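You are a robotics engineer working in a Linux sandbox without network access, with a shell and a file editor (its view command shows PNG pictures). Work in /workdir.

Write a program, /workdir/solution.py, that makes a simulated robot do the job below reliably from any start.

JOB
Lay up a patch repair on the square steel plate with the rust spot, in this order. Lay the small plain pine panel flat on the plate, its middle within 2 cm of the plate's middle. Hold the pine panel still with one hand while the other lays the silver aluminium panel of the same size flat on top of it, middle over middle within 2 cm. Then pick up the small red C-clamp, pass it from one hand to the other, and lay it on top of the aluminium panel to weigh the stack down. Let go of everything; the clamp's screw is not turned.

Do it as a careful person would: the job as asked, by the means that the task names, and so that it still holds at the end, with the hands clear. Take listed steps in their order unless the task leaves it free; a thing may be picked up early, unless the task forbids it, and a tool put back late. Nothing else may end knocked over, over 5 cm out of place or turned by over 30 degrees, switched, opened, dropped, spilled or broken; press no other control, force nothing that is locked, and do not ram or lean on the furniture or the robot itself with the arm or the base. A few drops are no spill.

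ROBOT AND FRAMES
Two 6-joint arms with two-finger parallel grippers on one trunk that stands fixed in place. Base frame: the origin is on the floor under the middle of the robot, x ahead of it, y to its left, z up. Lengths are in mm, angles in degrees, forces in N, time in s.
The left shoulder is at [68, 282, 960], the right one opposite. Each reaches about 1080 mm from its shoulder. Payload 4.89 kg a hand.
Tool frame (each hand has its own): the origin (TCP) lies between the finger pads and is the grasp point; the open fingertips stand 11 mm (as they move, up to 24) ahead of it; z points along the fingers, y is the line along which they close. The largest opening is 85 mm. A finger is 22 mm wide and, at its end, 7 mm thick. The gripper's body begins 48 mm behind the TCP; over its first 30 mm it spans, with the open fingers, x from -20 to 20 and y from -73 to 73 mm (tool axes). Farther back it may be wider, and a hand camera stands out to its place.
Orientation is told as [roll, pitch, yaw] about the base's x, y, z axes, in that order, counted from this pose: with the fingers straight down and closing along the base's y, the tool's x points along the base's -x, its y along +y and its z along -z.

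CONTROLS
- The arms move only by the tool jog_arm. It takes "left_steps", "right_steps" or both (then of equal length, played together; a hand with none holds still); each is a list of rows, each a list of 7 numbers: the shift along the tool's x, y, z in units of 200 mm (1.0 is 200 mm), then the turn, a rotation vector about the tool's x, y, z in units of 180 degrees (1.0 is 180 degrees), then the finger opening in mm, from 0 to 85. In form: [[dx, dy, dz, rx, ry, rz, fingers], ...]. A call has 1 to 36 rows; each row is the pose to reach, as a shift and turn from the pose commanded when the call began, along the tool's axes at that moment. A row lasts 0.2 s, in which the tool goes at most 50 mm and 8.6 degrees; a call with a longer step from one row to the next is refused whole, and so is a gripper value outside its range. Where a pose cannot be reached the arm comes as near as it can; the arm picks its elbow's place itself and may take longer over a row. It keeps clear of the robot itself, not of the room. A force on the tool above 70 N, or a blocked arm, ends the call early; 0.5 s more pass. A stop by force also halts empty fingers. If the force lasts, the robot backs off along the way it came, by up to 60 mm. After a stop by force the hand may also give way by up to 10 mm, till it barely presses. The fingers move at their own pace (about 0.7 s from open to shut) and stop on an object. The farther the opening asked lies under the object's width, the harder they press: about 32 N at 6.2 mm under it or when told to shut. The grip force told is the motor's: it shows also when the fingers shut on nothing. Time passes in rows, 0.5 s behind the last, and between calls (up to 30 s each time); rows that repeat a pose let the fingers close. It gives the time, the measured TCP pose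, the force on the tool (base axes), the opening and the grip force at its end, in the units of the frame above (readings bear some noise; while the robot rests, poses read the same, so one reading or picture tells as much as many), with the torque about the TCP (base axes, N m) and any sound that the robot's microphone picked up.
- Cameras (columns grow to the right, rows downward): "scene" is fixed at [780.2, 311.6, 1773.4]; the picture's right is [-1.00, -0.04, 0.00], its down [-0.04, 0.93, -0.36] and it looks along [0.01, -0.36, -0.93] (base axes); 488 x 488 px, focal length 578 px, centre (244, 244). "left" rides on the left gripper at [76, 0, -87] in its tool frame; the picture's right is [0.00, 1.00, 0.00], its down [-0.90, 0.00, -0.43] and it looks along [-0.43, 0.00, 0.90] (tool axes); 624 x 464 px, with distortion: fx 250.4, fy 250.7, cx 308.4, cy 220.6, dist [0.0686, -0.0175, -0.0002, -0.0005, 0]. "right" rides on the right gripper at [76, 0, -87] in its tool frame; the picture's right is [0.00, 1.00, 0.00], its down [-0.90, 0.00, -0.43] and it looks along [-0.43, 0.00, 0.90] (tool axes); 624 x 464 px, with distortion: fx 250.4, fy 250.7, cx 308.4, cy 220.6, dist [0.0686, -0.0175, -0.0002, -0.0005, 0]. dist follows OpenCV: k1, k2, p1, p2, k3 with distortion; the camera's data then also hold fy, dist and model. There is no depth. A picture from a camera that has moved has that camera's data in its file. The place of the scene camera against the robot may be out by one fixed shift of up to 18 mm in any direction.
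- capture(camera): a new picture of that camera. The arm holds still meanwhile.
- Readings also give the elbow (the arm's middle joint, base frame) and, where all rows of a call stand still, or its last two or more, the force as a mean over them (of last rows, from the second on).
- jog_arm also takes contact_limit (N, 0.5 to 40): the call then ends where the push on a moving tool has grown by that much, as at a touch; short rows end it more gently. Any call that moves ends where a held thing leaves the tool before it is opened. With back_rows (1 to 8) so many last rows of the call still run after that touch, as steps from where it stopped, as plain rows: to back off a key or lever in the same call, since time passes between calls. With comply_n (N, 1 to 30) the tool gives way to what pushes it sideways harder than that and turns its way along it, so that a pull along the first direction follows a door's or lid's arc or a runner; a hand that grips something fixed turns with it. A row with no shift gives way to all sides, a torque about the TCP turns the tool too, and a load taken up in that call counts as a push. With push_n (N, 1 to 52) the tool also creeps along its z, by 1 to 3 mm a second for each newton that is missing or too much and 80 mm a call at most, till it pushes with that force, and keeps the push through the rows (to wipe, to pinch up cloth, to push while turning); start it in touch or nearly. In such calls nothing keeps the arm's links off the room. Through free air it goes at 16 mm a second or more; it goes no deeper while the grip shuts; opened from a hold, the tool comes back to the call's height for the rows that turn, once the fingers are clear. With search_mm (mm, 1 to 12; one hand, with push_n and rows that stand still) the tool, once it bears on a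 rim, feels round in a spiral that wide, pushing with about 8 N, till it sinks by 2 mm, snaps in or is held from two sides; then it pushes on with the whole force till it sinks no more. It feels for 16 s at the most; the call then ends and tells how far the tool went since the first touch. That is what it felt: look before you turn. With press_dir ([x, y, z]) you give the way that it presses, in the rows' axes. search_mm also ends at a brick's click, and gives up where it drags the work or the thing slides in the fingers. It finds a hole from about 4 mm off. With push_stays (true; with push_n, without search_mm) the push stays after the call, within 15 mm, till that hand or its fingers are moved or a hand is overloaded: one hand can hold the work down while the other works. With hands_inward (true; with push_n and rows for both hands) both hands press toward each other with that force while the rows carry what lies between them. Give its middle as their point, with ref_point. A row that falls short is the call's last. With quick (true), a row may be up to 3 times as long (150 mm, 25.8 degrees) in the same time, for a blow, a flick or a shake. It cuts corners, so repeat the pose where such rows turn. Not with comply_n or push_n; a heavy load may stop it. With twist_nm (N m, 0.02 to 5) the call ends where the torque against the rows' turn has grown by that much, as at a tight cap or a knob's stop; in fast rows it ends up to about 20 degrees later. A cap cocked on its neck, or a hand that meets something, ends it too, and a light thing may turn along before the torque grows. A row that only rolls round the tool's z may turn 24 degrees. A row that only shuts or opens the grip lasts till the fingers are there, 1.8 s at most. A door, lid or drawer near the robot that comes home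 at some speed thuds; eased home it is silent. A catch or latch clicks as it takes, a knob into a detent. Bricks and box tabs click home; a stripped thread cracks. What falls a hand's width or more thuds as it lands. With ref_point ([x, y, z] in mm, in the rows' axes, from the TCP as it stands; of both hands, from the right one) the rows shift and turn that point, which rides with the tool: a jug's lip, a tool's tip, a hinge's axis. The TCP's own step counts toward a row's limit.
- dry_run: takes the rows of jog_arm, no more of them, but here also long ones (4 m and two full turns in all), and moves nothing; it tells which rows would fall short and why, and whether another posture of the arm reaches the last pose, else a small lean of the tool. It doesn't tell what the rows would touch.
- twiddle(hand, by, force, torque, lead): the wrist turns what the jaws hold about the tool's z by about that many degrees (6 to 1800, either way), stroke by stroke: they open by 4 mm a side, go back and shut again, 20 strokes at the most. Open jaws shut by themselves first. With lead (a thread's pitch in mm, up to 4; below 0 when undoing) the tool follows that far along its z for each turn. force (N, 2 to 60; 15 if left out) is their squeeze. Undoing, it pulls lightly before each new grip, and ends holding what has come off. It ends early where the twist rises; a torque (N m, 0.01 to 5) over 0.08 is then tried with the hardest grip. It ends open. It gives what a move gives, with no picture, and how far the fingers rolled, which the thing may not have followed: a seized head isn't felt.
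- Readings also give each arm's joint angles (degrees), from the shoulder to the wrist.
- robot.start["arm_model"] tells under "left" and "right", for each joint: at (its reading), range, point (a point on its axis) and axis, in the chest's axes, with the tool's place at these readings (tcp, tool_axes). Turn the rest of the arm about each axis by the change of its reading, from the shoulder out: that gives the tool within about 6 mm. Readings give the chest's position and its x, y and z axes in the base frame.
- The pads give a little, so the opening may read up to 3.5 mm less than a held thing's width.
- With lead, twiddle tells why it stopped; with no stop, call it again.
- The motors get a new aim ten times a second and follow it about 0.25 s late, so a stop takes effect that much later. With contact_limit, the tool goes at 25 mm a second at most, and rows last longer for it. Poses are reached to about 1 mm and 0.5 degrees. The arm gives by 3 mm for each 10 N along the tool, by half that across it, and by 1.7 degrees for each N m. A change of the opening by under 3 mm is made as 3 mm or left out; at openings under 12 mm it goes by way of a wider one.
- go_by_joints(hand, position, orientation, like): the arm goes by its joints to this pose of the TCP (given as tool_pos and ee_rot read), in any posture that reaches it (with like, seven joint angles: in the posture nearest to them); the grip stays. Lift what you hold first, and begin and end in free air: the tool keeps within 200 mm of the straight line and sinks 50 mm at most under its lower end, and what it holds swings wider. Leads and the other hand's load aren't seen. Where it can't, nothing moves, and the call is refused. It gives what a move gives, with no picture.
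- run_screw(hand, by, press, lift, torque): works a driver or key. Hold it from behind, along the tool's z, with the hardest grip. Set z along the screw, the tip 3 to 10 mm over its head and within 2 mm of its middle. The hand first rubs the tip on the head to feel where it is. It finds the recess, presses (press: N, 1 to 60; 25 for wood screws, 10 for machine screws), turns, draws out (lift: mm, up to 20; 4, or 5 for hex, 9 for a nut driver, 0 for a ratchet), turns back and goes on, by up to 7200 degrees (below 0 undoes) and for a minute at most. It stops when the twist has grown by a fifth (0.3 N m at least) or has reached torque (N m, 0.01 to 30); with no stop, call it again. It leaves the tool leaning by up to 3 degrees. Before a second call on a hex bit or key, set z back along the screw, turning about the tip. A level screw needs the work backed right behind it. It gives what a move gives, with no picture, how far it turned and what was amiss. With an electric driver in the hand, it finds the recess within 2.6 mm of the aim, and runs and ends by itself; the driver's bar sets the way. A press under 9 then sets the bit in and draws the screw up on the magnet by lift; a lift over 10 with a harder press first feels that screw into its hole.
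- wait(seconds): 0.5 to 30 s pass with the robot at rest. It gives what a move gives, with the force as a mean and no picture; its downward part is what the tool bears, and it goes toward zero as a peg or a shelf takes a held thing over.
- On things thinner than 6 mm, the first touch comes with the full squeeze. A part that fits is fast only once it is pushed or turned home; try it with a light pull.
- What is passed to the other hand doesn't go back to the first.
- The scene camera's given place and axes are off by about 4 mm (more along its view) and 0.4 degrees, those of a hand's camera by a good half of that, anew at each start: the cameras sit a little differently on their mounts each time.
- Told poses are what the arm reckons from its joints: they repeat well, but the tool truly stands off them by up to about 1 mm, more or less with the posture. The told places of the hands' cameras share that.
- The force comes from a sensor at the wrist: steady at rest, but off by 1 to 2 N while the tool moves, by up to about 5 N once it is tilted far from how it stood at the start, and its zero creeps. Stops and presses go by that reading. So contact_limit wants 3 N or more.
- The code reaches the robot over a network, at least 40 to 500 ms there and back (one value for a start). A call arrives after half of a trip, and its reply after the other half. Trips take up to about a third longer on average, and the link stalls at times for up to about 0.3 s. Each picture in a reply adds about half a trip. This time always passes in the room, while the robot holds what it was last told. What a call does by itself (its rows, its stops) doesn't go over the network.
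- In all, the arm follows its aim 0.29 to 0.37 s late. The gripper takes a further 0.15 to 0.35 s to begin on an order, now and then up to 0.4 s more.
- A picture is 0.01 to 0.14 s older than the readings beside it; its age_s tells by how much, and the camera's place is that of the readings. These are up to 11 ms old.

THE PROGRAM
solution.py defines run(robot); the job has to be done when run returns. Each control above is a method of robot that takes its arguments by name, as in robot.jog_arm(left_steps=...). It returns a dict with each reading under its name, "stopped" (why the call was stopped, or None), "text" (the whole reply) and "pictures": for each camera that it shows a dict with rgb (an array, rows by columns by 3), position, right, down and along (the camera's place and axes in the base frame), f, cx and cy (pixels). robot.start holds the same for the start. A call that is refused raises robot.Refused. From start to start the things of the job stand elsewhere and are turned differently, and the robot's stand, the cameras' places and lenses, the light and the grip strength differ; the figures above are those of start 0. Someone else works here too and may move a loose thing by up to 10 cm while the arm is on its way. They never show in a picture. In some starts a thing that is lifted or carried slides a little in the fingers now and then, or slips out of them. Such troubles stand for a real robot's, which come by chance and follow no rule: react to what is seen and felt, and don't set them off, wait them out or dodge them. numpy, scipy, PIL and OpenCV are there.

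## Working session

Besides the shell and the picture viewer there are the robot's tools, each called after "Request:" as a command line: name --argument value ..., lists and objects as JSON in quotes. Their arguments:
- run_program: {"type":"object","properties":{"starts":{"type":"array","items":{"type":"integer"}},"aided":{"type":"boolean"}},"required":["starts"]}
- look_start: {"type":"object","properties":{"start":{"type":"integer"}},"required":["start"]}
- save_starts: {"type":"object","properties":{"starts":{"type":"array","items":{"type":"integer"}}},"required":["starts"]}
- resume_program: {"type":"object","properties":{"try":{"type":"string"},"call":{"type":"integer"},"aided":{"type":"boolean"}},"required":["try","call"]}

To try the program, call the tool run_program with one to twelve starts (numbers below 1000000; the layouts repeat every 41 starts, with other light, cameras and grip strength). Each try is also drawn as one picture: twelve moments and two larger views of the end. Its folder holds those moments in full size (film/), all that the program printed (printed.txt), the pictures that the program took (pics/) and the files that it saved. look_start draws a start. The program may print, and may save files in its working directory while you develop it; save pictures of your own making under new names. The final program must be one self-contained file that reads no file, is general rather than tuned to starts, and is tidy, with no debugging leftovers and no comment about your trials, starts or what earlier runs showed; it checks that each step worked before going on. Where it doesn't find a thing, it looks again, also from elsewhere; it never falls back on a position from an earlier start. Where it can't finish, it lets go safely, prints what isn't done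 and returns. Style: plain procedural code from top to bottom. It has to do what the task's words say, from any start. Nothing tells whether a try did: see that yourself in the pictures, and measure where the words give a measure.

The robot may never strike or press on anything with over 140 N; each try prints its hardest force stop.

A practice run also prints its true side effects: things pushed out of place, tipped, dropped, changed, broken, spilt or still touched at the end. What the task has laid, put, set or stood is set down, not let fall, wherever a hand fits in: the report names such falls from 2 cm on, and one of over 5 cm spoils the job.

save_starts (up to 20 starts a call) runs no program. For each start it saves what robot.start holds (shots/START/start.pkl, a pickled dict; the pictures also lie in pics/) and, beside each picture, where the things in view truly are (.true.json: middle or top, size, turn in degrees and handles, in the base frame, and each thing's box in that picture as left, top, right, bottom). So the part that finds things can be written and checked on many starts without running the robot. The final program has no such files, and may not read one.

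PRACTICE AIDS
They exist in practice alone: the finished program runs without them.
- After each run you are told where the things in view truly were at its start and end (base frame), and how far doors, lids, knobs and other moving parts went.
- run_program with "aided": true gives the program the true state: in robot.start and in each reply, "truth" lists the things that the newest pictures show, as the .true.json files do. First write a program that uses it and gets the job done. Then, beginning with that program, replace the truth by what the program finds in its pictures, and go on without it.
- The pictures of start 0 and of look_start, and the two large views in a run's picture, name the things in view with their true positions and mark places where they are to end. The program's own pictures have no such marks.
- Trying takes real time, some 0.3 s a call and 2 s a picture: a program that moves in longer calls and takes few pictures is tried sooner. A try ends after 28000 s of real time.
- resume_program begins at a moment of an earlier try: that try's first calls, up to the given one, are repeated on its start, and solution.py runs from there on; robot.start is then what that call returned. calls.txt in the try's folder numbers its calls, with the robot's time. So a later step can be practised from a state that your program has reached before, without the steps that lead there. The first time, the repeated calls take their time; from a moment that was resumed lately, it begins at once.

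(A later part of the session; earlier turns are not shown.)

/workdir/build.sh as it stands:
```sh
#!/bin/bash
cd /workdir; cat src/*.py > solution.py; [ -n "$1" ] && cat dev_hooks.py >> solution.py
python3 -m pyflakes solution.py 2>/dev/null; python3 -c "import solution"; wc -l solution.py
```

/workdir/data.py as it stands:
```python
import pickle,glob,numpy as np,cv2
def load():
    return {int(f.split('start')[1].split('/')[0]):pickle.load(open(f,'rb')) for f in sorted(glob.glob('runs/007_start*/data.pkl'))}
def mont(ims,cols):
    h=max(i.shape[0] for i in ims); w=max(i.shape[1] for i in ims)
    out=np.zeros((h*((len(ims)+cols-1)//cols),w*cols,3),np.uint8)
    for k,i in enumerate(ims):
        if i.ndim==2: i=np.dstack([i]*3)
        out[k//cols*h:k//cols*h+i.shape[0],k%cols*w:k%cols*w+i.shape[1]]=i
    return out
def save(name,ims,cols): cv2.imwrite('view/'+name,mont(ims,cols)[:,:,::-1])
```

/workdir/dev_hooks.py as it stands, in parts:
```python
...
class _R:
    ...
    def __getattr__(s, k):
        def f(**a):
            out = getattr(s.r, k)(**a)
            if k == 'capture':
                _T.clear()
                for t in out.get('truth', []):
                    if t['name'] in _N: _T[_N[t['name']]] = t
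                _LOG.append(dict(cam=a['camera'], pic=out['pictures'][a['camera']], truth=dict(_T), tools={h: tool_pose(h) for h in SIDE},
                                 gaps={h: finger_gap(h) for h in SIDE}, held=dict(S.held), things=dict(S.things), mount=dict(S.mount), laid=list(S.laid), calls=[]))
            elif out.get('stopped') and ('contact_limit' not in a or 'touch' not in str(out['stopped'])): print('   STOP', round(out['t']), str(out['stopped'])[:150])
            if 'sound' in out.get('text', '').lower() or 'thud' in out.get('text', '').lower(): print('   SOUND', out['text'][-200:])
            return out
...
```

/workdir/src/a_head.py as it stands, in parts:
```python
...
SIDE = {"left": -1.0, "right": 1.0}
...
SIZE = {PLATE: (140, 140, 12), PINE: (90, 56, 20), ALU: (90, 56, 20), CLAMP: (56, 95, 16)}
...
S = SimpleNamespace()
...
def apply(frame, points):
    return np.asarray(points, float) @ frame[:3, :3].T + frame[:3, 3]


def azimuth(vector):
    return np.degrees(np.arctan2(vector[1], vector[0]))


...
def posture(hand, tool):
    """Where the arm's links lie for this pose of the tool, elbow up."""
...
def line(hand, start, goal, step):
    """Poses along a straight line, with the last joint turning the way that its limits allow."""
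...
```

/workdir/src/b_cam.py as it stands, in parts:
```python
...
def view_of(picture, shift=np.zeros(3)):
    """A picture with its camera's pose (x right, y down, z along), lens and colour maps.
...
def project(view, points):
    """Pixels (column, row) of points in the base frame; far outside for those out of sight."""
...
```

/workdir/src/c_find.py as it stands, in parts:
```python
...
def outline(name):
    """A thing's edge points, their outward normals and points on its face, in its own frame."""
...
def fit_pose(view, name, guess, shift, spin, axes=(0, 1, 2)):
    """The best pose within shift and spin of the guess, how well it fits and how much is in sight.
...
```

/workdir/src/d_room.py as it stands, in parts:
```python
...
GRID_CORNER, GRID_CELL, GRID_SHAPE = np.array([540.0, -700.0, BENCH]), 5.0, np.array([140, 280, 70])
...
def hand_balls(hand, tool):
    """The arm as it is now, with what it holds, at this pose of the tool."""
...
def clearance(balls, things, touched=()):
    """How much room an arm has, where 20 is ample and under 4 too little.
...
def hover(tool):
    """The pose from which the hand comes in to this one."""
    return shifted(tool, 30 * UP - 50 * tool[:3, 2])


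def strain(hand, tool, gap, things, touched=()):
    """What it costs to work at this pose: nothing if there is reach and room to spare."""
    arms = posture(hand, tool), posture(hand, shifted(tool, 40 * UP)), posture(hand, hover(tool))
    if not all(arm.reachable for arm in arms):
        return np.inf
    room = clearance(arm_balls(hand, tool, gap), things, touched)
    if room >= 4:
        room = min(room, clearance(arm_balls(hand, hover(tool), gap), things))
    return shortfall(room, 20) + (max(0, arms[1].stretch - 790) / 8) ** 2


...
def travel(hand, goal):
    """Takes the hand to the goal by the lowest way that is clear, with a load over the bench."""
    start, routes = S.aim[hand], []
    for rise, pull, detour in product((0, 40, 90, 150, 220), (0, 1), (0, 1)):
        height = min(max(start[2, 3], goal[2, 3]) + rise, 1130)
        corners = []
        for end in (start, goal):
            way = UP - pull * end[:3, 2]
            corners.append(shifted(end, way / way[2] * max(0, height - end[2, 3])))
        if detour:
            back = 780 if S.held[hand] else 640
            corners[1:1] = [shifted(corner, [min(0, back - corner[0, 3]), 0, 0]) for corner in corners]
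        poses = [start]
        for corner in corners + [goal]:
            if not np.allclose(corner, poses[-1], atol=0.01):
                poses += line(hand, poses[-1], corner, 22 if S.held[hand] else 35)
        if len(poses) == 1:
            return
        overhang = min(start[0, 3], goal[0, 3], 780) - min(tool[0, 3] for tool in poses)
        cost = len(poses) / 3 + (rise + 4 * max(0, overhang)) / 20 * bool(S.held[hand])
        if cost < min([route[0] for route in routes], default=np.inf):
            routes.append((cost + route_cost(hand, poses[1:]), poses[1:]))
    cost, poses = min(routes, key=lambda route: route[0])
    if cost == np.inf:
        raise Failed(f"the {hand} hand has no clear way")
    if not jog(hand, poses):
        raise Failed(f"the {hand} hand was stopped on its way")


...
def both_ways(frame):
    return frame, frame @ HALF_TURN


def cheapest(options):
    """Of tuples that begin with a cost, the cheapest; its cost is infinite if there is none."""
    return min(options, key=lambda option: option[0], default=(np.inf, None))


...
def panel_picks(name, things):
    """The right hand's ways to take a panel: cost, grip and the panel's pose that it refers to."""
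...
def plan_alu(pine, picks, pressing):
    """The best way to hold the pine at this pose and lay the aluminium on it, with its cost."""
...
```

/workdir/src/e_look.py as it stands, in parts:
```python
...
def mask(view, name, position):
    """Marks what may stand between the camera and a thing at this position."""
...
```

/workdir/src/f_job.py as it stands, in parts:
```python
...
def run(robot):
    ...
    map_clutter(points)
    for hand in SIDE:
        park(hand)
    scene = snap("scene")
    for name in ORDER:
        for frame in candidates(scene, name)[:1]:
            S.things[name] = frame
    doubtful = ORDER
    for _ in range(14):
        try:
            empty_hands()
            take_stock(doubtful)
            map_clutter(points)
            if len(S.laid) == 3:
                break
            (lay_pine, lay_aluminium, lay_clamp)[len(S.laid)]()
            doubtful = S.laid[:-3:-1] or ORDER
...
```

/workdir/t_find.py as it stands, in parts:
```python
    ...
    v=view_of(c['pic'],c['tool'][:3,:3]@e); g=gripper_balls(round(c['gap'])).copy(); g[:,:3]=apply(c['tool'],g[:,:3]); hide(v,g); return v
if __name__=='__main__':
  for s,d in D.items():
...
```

View /workdir/runs/008_start1/film.png

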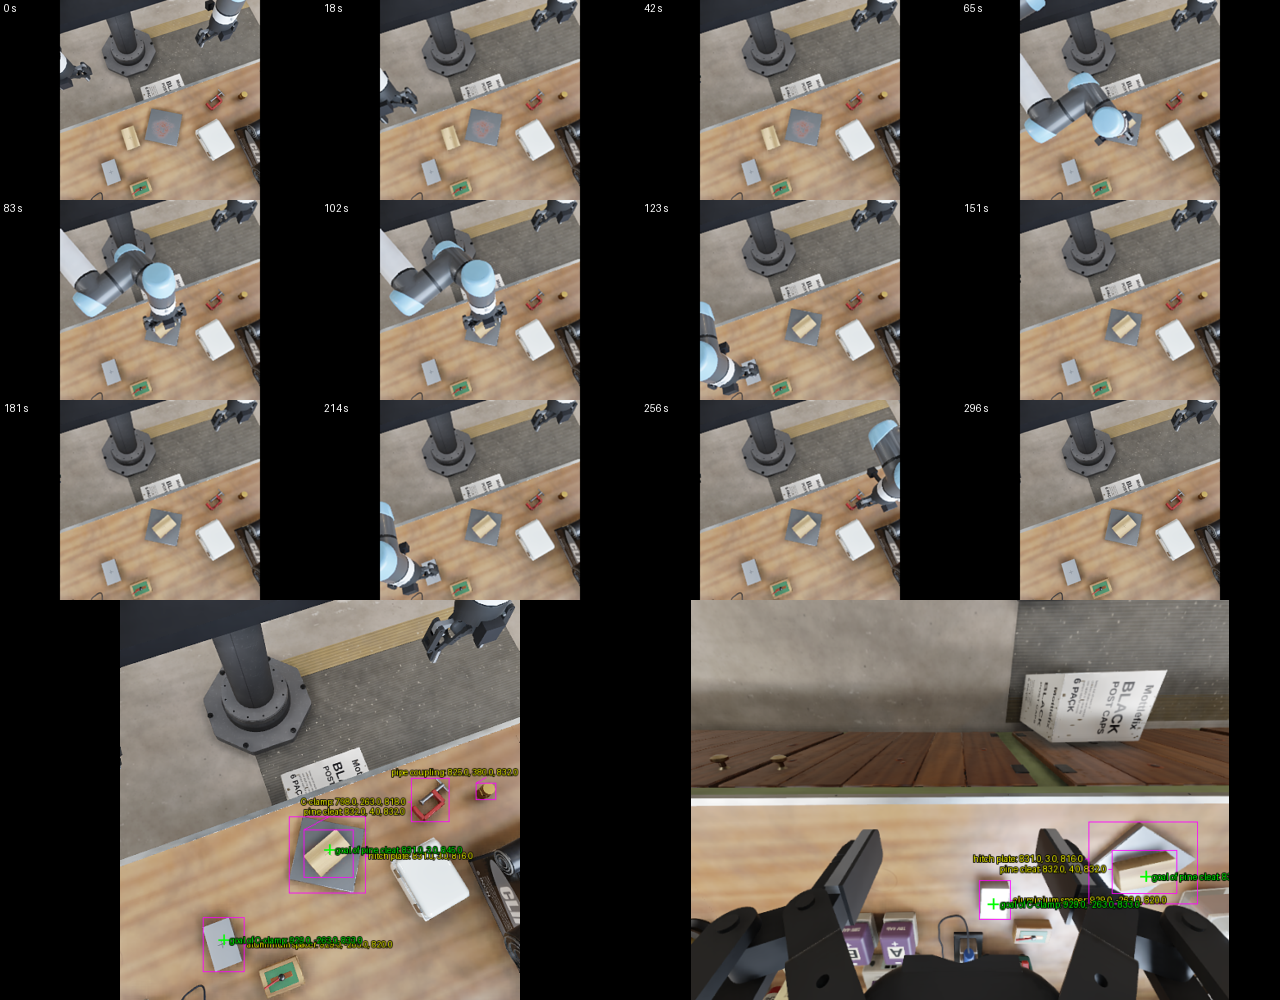

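```bash
cd /workdir && cat > off.py <<'E'
import glob,pickle,sys,time
exec(''.join(open(f).read() for f in sorted(glob.glob('/workdir/src/*.py'))))
np.set_printoptions(precision=1,suppress=True,linewidth=170)
S.shoulder={h:np.array([60,-420*SIDE[h],960.]) for h in SIDE}
def desc(T): return '(az %d tilt %d at %s)' % (azimuth(T[:3, 2]) if T[2, 2] > -.999 else azimuth(-T[:3, 0]), np.degrees(np.arccos(-T[2, 2].clip(-1, 1))) * (-1 if T[2, 0] > .01 else 1), T[:3, 3].round())
_C={}
def restore(run,k):
    if run not in _C:
        _C.clear(); d=pickle.load(open(glob.glob(f'/workdir/runs/{run}*/log.pkl')[0] if not run.startswith('/') else run,'rb'))
        taken=np.zeros(GRID_SHAPE,bool); taken[tuple(d['clutter'].T)]=True
        _C[run]=d['log'],distance_transform_edt(~taken,5).astype(np.float32)
    log,S.clutter=_C[run]; e=log[k]
    S.things,S.held,S.mount,S.laid,S.aim=dict(e['things']),dict(e['held']),e['mount'],list(e['laid']),dict(e['tools'])
    S.reading={}; S.opening=dict(e['gaps'])
    for h in SIDE:
        T=e['tools'][h]; S.reading.update({h+'_tool_pos':T[:3,3],h+'_ee_rot':Rotation.from_matrix(T[:3,:3]@np.diag([-1.,1,-1])).as_euler('xyz',degrees=True),h+'_finger_gap':e['gaps'][h]})
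    c=e['cam']; return e,view_of(e['pic'],np.zeros(3) if c=='scene' else e['tools'][c][:3,:3]@S.mount[c])
def clutter_image():
    H=(S.clutter==0).sum(axis=2)*5
    im=cv2.applyColorMap(np.clip(H*1.6,0,255).astype(np.uint8),cv2.COLORMAP_TURBO)[:,:,::-1].copy(); im[H==0]=0
    im=cv2.resize(im,None,fx=3,fy=3,interpolation=cv2.INTER_NEAREST)
    for n,F in S.things.items():
        q=apply(F,np.array([(1,1,0),(1,-1,0),(-1,-1,0),(-1,1,0)])*SIZE[n]/2)
        cv2.polylines(im,[((q[:,1::-1]-GRID_CORNER[1::-1]+2.5)*.6).astype(int)],True,(255,255,255))
    return im
from data import save
E
cat > t1.py <<'E'
from off import *
e,v=restore('008_start1',16)
picks = panel_picks(ALU, S.things)
cost, plan = cheapest(plan_alu(pine, picks, pressing) for pine in both_ways(S.things[PINE]) for pressing in (False, True))
g=hover(plan.source@plan.grip); print(cost,desc(g),posture('right',g).roll,desc(plan.pine@plan.alu@plan.grip),posture('right',plan.pine@plan.alu@plan.grip).roll,desc(S.aim['right']))
for T in line('right',S.aim['right'],g,35):
    p=posture('right',T); print(desc(T),round(p.stretch),round(p.roll),p.reachable,round(clearance(hand_balls('right',T),S.things)))
save('a.png',[clutter_image()],1)
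E
python3 t1.py
```

```text
3.0757945491194802 (az 0 tilt 0 at [ 941. -264.  912.]) 1.0542513736852244 (az 109 tilt 0 at [832.   3. 864.]) -89.68671770797081 (az 0 tilt 14 at [ 842.    3. 1006.])
(az 0 tilt 13 at [853. -26. 995.]) 770 19 True 109
(az 0 tilt 11 at [864. -56. 985.]) 770 17 True 88
(az 0 tilt 9 at [875. -86. 974.]) 771 14 True 74
(az 0 tilt 8 at [ 886. -116.  964.]) 774 12 True 65
(az 0 tilt 6 at [ 897. -145.  954.]) 778 10 True 64
(az 0 tilt 4 at [ 908. -175.  943.]) 783 8 True 65
(az 0 tilt 3 at [ 919. -205.  933.]) 790 5 True 69
(az 0 tilt 1 at [ 930. -234.  922.]) 799 3 True 65
(az 0 tilt 0 at [ 941. -264.  912.]) 809 1 True 58
```

View /workdir/view/a.png

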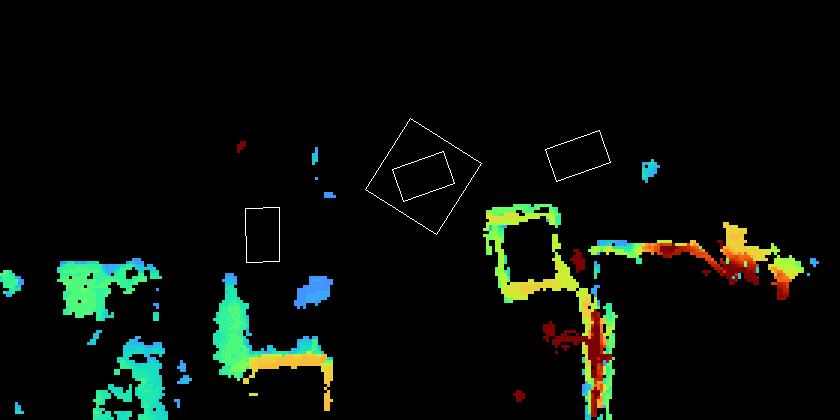

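```bash
cd /workdir && python3 - <<'E'
p='/workdir/src/d_room.py'; s=open(p).read()
s=s.replace('''product((0, 40, 90, 150, 220), (0, 1), (0, 1)):
        height = min(max(start[2, 3], goal[2, 3]) + rise, 1130)''','''product((0, 40, 90, 150, 220), (0, 1), (0, 1)):
        height = min(min(start[2, 3], goal[2, 3]) + rise, 1130)''')
s=s.replace('''(max(0, arms[1].stretch - 790) / 8) ** 2''','''(max(790, *[arm.stretch for arm in arms]) - 790) ** 2 / 80''')
open(p,'w').write(s)
p='/workdir/dev_hooks.py'; s=open(p).read()
s=s.replace("'touch' not in str(out['stopped'])","'as much as was asked' not in str(out['stopped'])")
open(p,'w').write(s)
E
sed -i 's/for _ in range(14):/for _ in range(7):/' src/f_job.py; ./build.sh dev
```

```text
1229 solution.py
```

Request:
run_program --starts '[1,5]' --aided true

```text
start 1: the program ran to its end; ended at 322 s after 183 calls; force stops 0; side effects: blank is still touched; picture: runs/009_start1/film.png
truly, at the start (base frame, mm): pine cleat middle [826.0, -146.0, 820.0], turned 0.0 degrees; hitch plate middle [831.0, 3.0, 816.0], turned 58.0 degrees; aluminium spacer middle [929.0, -263.0, 820.0], turned 0.0 degrees; C-clamp middle [798.0, 263.0, 818.0], turned -161.0 degrees; pipe coupling middle [825.0, 380.0, 832.0], turned -107.0 degrees; screw assortment box middle [955.0, 174.0, 855.0], turned 8.0 degrees
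truly, at the end (base frame, mm): pine cleat middle [832.0, 1.0, 832.0], turned 111.0 degrees; hitch plate middle [831.0, 3.0, 816.0], turned 58.0 degrees; aluminium spacer middle [842.0, -480.0, 919.0], turned 0.0 degrees; C-clamp middle [798.0, 263.0, 818.0], turned -161.0 degrees; drill battery A middle [1025.0, -470.0, 838.0], turned -90.0 degrees; drill battery B middle [1025.0, -565.0, 838.0], turned -90.0 degrees; battery cell middle [1000.0, -685.0, 840.0], turned -90.0 degrees; battery cell middle [1000.0, -740.0, 840.0], turned -90.0 degrees; soldering iron middle [1145.0, -316.0, 860.0], turned -90.0 degrees; pipe coupling middle [825.0, 380.0, 832.0], turned -107.0 degrees; soldering iron lead middle [1134.0, -356.0, 818.0]; battery cell middle [1000.0, -795.0, 840.0], turned -90.0 degrees; drill battery charger middle [1200.0, -500.0, 839.0], turned 0.0 degrees; terminal board middle [1030.0, -170.0, 824.0], turned -90.0 degrees; cell tester probe middle [1168.0, -730.0, 924.0], turned to 0.1 degrees (shut 0.0, open 90.0); soldering station middle [1160.0, -255.0, 860.0], turned 0.0 degrees
truly, parts that move: soldering station switch turns from 0 (shut) to 50 (open) degrees: -0 at the start, -0 to -0 on the way, -0 at the end; grinding wheel turns from 0 (shut) to 360 (open) degrees: 0 at the start, 0 to 0 on the way, 0 at the end; grey stone grinder switch turns from 0 (shut) to 50 (open) degrees: -0 at the start, -0 to -0 on the way, -0 at the end; cell tester probe turns from 0 (shut) to 90 (open) degrees: 0.1 at the start, 0.1 to 0.1 on the way, 0.1 at the end
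 0. ] yaw 0.4 tilt 0/0 
Trying again: the pine panel moved as the hand came.
  #39 right SEAT alumi fit 0.85 sh 0.75 moved 2.1/0.4 err [ 0.9 -0.  -1.2] yaw 0.7 tilt 0/0 | before 0.79 err [-0.4 -0.1  0.4] yaw 0.7 tilt 0/0
  in right (az 0 tilt 9 at [ 847. -440.  842.]) off [-0.2 -0.5 -0.1] t 230
  release right [ 0.4 -0.4 -0. ] [ 1.4 -0.3 -2.4] other [-0.1  0.1 -0.1]
  #40 right fit24 steel fit 0.64 sh 0.93 moved 0.4/0.0 err [-0.6 -1.1  0. ] yaw 0.3 tilt 0/0 
  #41 right fit24 pine  fit 0.84 sh 1.00 moved 1.7/0.3 err [-0.2 -0.9  0. ] yaw 0.5 tilt 0/0 
  #42 right fit24 alumi fit 0.91 sh 1.00 moved 2.1/0.0 err [-0.1 -0.9  0. ] yaw 0.7 tilt 0/0 
  #43 left fit24 clamp fit 0.68 sh 1.00 moved 0.2/0.6 err [-0.1 -0.6  0. ] yaw -0.2 tilt 0/0 
  #44 right fit12 alumi fit 0.90 sh 1.00 moved 0.8/0.0 err [-0.9 -0.9  0. ] yaw 0.7 tilt 0/0 
  in right (az 0 tilt 9 at [ 848. -442.  834.]) off [-0.   0.6  0.2] t 264
  #45 right fit6 alumi fit 0.78 sh 0.87 moved 0.4/0.2 err [-0.9 -0.6  0. ] yaw 0.9 tilt 0/0 
  closed right alumi 56.0 38.7 [ 0.9  0.  -0.1]
   STOP 269 stopped in row 2 (right hand): the held thing left the tool; the commanded pose is now the measured one
Trying again: the right hand was stopped on its way.
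  release right [ 0.   0.  79.2] [ 1.4 -0.3 -1.1] other [-0.4  0.2 -0.2]
Trying again: the aluminium panel slipped out of the right hand.
  #46 right fit24 steel fit 0.65 sh 0.93 moved 0.5/0.0 err [-0.7 -1.5  0. ] yaw 0.3 tilt 0/0 
  #47 right fit24 pine  fit 0.82 sh 1.00 moved 0.3/0.0 err [-0.1 -0.6  0. ] yaw 0.5 tilt 0/0 
  #48 right fit24 alumi fit 0.92 sh 1.00 moved 3.7/0.3 err [ 0.1 -1.4  0. ] yaw 0.4 tilt 0/0 
  #49 left fit24 clamp fit 0.68 sh 1.00 moved 0.2/0.3 err [-0.2 -0.4  0. ] yaw -0.6 tilt 0/0 
  #50 right fit12 alumi fit 0.90 sh 1.00 moved 0.5/0.2 err [-0.  -0.9  0. ] yaw 0.2 tilt 0/0 
  in right (az 0 tilt 9 at [ 843. -441.  834.]) off [-0.5 -0.   0.1] t 299
  #51 right fit6 alumi fit 0.79 sh 0.85 moved 0.3/0.0 err [-0.1 -0.6  0. ] yaw 0.2 tilt 0/0 
  closed right alumi 56.0 39.0 [ 0.1 -0.5  0.1]
  #52 left fit12 pine  fit 0.76 sh 1.00 moved 1.2/0.2 err [ 0.8 -1.3  0. ] yaw 0.3 tilt 0/0 
  in left (az -69 tilt 34 at [815.  48. 847.]) off [-0.5 -1.2  0.1] t 312
  #53 left fit6 pine  fit 0.63 sh 1.00 moved 0.4/0.2 err [ 1.  -1.7  0. ] yaw 0.5 tilt 0/0 
  closed left pine  56.0 38.2 [-0.4 -1.9  0.1]
Trying again: the right hand has no clear way.
Not done: the aluminium panel isn't laid.
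Not done: the clamp isn't laid.
END t 322 cpu 22 pics 54

start 5: the program ran to its end; ended at 253 s after 133 calls; force stops 0; side effects: none; picture: runs/009_start5/film.png
truly, at the start (base frame, mm): pine cleat middle [873.0, -198.0, 820.0], turned 0.0 degrees; hitch plate middle [1029.0, -84.0, 816.0], turned 94.0 degrees; aluminium spacer middle [743.0, -411.0, 820.0], turned 0.0 degrees; C-clamp middle [801.0, 202.0, 818.0], turned 0.0 degrees; pipe coupling middle [825.0, 330.0, 832.0], turned -107.0 degrees; screw assortment box middle [955.0, 124.0, 855.0], turned 8.0 degrees
truly, at the end (base frame, mm): pine cleat middle [873.0, -198.0, 820.0], turned 0.0 degrees; hitch plate middle [1029.0, -84.0, 816.0], turned 94.0 degrees; aluminium spacer middle [743.0, -411.0, 820.0], turned 0.0 degrees; C-clamp middle [801.0, 202.0, 818.0], turned 0.0 degrees; pipe coupling middle [825.0, 330.0, 832.0], turned -107.0 degrees; shade cloth roll middle [935.0, 580.0, 1023.0], turned 5.0 degrees
truly, parts that move: soldering station switch turns from 0 (shut) to 50 (open) degrees: -0 at the start, -0 to -0 on the way, -0 at the end; grinding wheel turns from 0 (shut) to 360 (open) degrees: 0 at the start, 0 to 0 on the way, 0 at the end; grey stone grinder switch turns from 0 (shut) to 50 (open) degrees: -0 at the start, -0 to -0 on the way, -0 at the end
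0/0 
  in right (az 0 tilt 40 at [ 866. -198.  834.]) off [-0.1  0.1 -0.4] t 154
  #32 right fit6 pine  fit 0.38 sh 0.65 moved 4.5/2.3 err [-5.2 -0.2  0. ] yaw 2.3 tilt 0/0 
Trying again: the pine panel moved as the hand came.
  #33 right fit24 steel fit 0.57 sh 1.00 moved 0.4/0.3 err [-0.4 -1.1  0. ] yaw -0.1 tilt 0/0 
  #34 right fit24 pine  fit 0.84 sh 1.00 moved 0.5/0.0 err [-0.3 -0.1  0. ] yaw 0.0 tilt 0/0 
  #35 right fit24 alumi fit 0.84 sh 1.00 moved 0.3/0.3 err [0.1 0.2 0. ] yaw 0.0 tilt 0/0 
  #36 left fit24 clamp fit 0.70 sh 1.00 moved 0.4/0.3 err [1.1 0.8 0. ] yaw -0.0 tilt 0/0 
plan_pine cost 31.1 3s
  #37 right fit12 pine  fit 0.68 sh 1.00 moved 1.3/0.0 err [-1.5 -0.2  0. ] yaw 0.0 tilt 0/0 
  in right (az 0 tilt 40 at [ 866. -198.  834.]) off [ 0.6 -0.5 -0.2] t 185
  #38 right fit6 pine  fit 0.42 sh 0.63 moved 3.8/2.6 err [-5.3  0.   0. ] yaw 2.7 tilt 0/0 
Trying again: the pine panel moved as the hand came.
  #39 right fit24 steel fit 0.58 sh 1.00 moved 0.3/0.3 err [-0.2 -0.9  0. ] yaw -0.4 tilt 0/0 
  #40 right fit24 pine  fit 0.81 sh 1.00 moved 1.5/0.3 err [-0. -0.  0.] yaw -0.3 tilt 0/0 
  #41 right fit24 alumi fit 0.82 sh 1.00 moved 0.4/0.0 err [ 0.1 -0.2  0. ] yaw 0.0 tilt 0/0 
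  #42 left fit24 clamp fit 0.70 sh 1.00 moved 0.5/0.3 err [0.8 0.4 0. ] yaw -0.4 tilt 0/0 
plan_pine cost 32.3 3s
  #43 right fit12 pine  fit 0.69 sh 1.00 moved 1.0/0.2 err [-1.  -0.2  0. ] yaw -0.5 tilt 0/0 
  in right (az 0 tilt 40 at [ 866. -198.  834.]) off [ 0.1  0.1 -0.3] t 216
  #44 right fit6 pine  fit 0.45 sh 0.62 moved 3.1/1.3 err [-4.2 -0.   0. ] yaw 0.8 tilt 0/0 
Trying again: the pine panel moved as the hand came.
  #45 right fit24 steel fit 0.57 sh 1.00 moved 0.0/0.3 err [-0.2 -0.9  0. ] yaw -0.1 tilt 0/0 
  #46 right fit24 pine  fit 0.82 sh 1.00 moved 0.5/0.3 err [-0.6 -0.   0. ] yaw -0.2 tilt 0/0 
  #47 right fit24 alumi fit 0.82 sh 1.00 moved 0.2/0.3 err [-0.1 -0.2  0. ] yaw -0.3 tilt 0/0 
  #48 left fit24 clamp fit 0.70 sh 1.00 moved 0.2/0.3 err [0.8 0.6 0. ] yaw -0.7 tilt 0/0 
plan_pine cost 32.3 3s
  #49 right fit12 pine  fit 0.68 sh 1.00 moved 0.6/0.2 err [-1.1 -0.3  0. ] yaw 0.0 tilt 0/0 
  in right (az 0 tilt 40 at [ 866. -198.  834.]) off [-0.  -0.5 -0.6] t 247
  #50 right fit6 pine  fit 0.41 sh 0.62 moved 3.5/1.9 err [-4.6 -0.   0. ] yaw 1.9 tilt 0/0 
Trying again: the pine panel moved as the hand came.
Not done: the pine panel isn't laid.
Not done: the aluminium panel isn't laid.
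Not done: the clamp isn't laid.
END t 253 cpu 41 pics 51
```

```bash
cd /workdir && sed -n 14,60p runs/009_start1/printed.txt | cut -c1-170; cat > showfit.py <<'E'
from off import *
def draw(run,k,names=None):
    e,v=restore(run,k); im=v.rgb.copy()
    for c in e['calls'][-1:]:
        mask(v,c[0],c[1][:3,3]); im[v.clear<.5]=im[v.clear<.5]//2+np.array([0,0,60],np.uint8)
    for c in e['calls']:
        mask(v,c[0],c[1][:3,3]); F=fit_pose(v,*c)[0]
        for T,col in ((c[1],(255,255,0)),(F,(0,255,0))):
            for p in project(v,apply(T,outline(c[0])[0])): cv2.circle(im,[int(round(float(x))) for x in p],1,col,-1)
    cv2.putText(im,f'{run} #{k}',(5,15),0,.5,(255,255,255)); return im
if __name__=='__main__':
    ims=[draw(a.split(':')[0],int(k)) for a in sys.argv[1:] for k in a.split(':')[1].split(',')]
    save('a.png',ims,min(len(ims),3 if len(ims)>4 else 2))
E
python3 showfit.py 009_start5:31,32 009_start1:38,53
```

```text
  in right (az 109 tilt 9 at [834.  -1. 863.]) off [-0.1  0.5 -0.4] t 65
  release right [-0.  -0.  -1.9] [ 0.1  0.2 -0.5] other [-0.1  0.3  0. ]
  #16 right fit24 pine  fit 0.83 sh 1.00 moved 2.2/0.3 err [-0.7 -1.2  0. ] yaw 0.1 tilt 0/0 
  #17 right fit12 alumi fit 0.93 sh 1.00 moved 0.7/0.2 err [-0.7 -1.   0. ] yaw 0.5 tilt 0/0 
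  in right (az 0 tilt 0 at [ 940. -264.  832.]) off [-0.6 -0.1  0.2] t 85
  #18 right fit6 alumi fit 0.84 sh 0.87 moved 0.6/0.4 err [-0.5 -0.5  0. ] yaw 0.2 tilt 0/0 
  closed right alumi 56.0 39.9 [ 0.2 -0.2 -0.1]
  #19 left fit12 pine  fit 0.71 sh 1.00 moved 1.9/0.2 err [ 0.5 -2.6  0. ] yaw -0.1 tilt 0/0 
  in left (az -70 tilt 45 at [815.  51. 846.]) off [ 0.2 -0.5  1.3] t 99
  #20 left fit6 pine  fit 0.41 sh 1.00 moved 3.2/0.4 err [ 1.2 -5.7  0. ] yaw 0.3 tilt 0/0 
Trying again: the pine panel moved as the hand came.
  #21 right SEAT alumi fit 0.87 sh 0.77 moved 2.0/0.2 err [ 0.  -0.1 -2.2] yaw 0.5 tilt 0/0 | before 0.88 err [-1.  -0.1 -0.5] yaw 0.4 tilt 0/0
  in right (az 0 tilt 0 at [ 861. -400.  840.]) off [-0.7 -0.   0.1] t 110
  release right [-0.6  0.4  0.1] [ 1.   0.7 -2.5] other [ 0.3  0.3 -0.4]
  #22 right fit24 steel fit 0.65 sh 0.93 moved 1.8/0.3 err [-0.3 -1.3  0. ] yaw 0.3 tilt 0/0 
  #23 right fit24 pine  fit 0.83 sh 1.00 moved 1.7/0.0 err [-0.8 -1.5  0. ] yaw -0.1 tilt 0/0 
  #24 right fit24 alumi fit 0.91 sh 1.00 moved 1.1/0.0 err [ 0.  -1.1  0. ] yaw 0.4 tilt 0/0 
  #25 left fit24 clamp fit 0.68 sh 1.00 moved 0.4/0.6 err [ 0.  -0.3  0. ] yaw -0.6 tilt 0/0 
  #26 right fit12 alumi fit 0.90 sh 1.00 moved 0.5/0.2 err [-0.2 -0.7  0. ] yaw 0.3 tilt 0/0 
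  in right (az 0 tilt 10 at [ 847. -401.  834.]) off [-0.2 -0.7 -0.4] t 144
  #27 right fit6 alumi fit 0.79 sh 0.85 moved 0.6/0.2 err [-0.7 -0.5  0. ] yaw 0.4 tilt 0/0 
  closed right alumi 56.0 38.5 [ 1.4  0.6 -0.3]
  #28 left fit12 pine  fit 0.77 sh 1.00 moved 1.7/0.0 err [ 0.6 -2.5  0. ] yaw -0.1 tilt 0/0 
  in left (az -70 tilt 34 at [816.  48. 847.]) off [-0.7 -0.4  0.5] t 156
  #29 left fit6 pine  fit 0.65 sh 1.00 moved 1.1/0.2 err [ 0.6 -3.5  0. ] yaw 0.1 tilt 0/0 
  closed left pine  56.0 36.9 [-0.3 -1.9 -0.1]
Trying again: the right hand has no clear way.
  #30 right SEAT alumi fit 0.78 sh 0.79 moved 7.8/0.2 err [ 1.6  0.1 -1.4] yaw 0.2 tilt 0/0 | before 0.21 err [0.1 0.1 6.2] yaw 0.2 tilt 0/0
  in right (az 0 tilt 9 at [ 846. -440.  849.]) off [-0.6 -0.4 -0. ] t 172
  release right [-0.5 -0.2 -1.3] [ 0.6 -0.1 -2.5] other [-0.6  0.3 -0.3]
  #31 right fit24 steel fit 0.65 sh 0.93 moved 0.0/0.0 err [-0.3 -1.3  0. ] yaw 0.3 tilt 0/0 
  #32 right fit24 pine  fit 0.84 sh 1.00 moved 1.7/0.6 err [ 0.  -0.9  0. ] yaw 0.6 tilt 0/0 
  #33 right fit24 alumi fit 0.93 sh 1.00 moved 2.3/0.3 err [ 0.3 -1.5  0. ] yaw 0.6 tilt 0/0 
  #34 left fit24 clamp fit 0.68 sh 1.00 moved 0.2/0.3 err [ 0.1 -0.5  0. ] yaw -0.9 tilt 0/0 
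  #35 right fit12 alumi fit 0.88 sh 1.00 moved 0.5/0.2 err [ 0.  -1.1  0. ] yaw 0.8 tilt 0/0 
  in right (az 0 tilt 9 at [ 846. -441.  834.]) off [-0.5 -0.3 -0.1] t 206
  #36 right fit6 alumi fit 0.78 sh 0.84 moved 0.3/0.2 err [-0.1 -0.9  0. ] yaw 0.6 tilt 0/0 
  closed right alumi 56.0 38.6 [-0.7  0.   0.2]
  #37 left fit12 pine  fit 0.75 sh 1.00 moved 1.5/0.4 err [ 1.1 -2.   0. ] yaw 0.2 tilt 0/0 
  in left (az -69 tilt 34 at [815.  48. 847.]) off [-0.7 -1.6  0.4] t 219
  #38 left fit6 pine  fit 0.60 sh 0.98 moved 0.4/0.2 err [ 0.8 -1.7  0. ] yaw 0.4 tilt 0/0 
Trying again: the pine panel moved as the hand came.
  #39 right SEAT alumi fit 0.85 sh 0.75 moved 2.1/0.4 err [ 0.9 -0.  -1.2] yaw 0.7 tilt 0/0 | before 0.79 err [-0.4 -0.1  0.4] yaw 0.7 tilt 0/0
  in right (az 0 tilt 9 at [ 847. -440.  842.]) off [-0.2 -0.5 -0.1] t 230
  release right [ 0.4 -0.4 -0. ] [ 1.4 -0.3 -2.4] other [-0.1  0.1 -0.1]
  #40 right fit24 steel fit 0.64 sh 0.93 moved 0.4/0.0 err [-0.6 -1.1  0. ] yaw 0.3 tilt 0/0 
  #41 right fit24 pine  fit 0.84 sh 1.00 moved 1.7/0.3 err [-0.2 -0.9  0. ] yaw 0.5 tilt 0/0 
```

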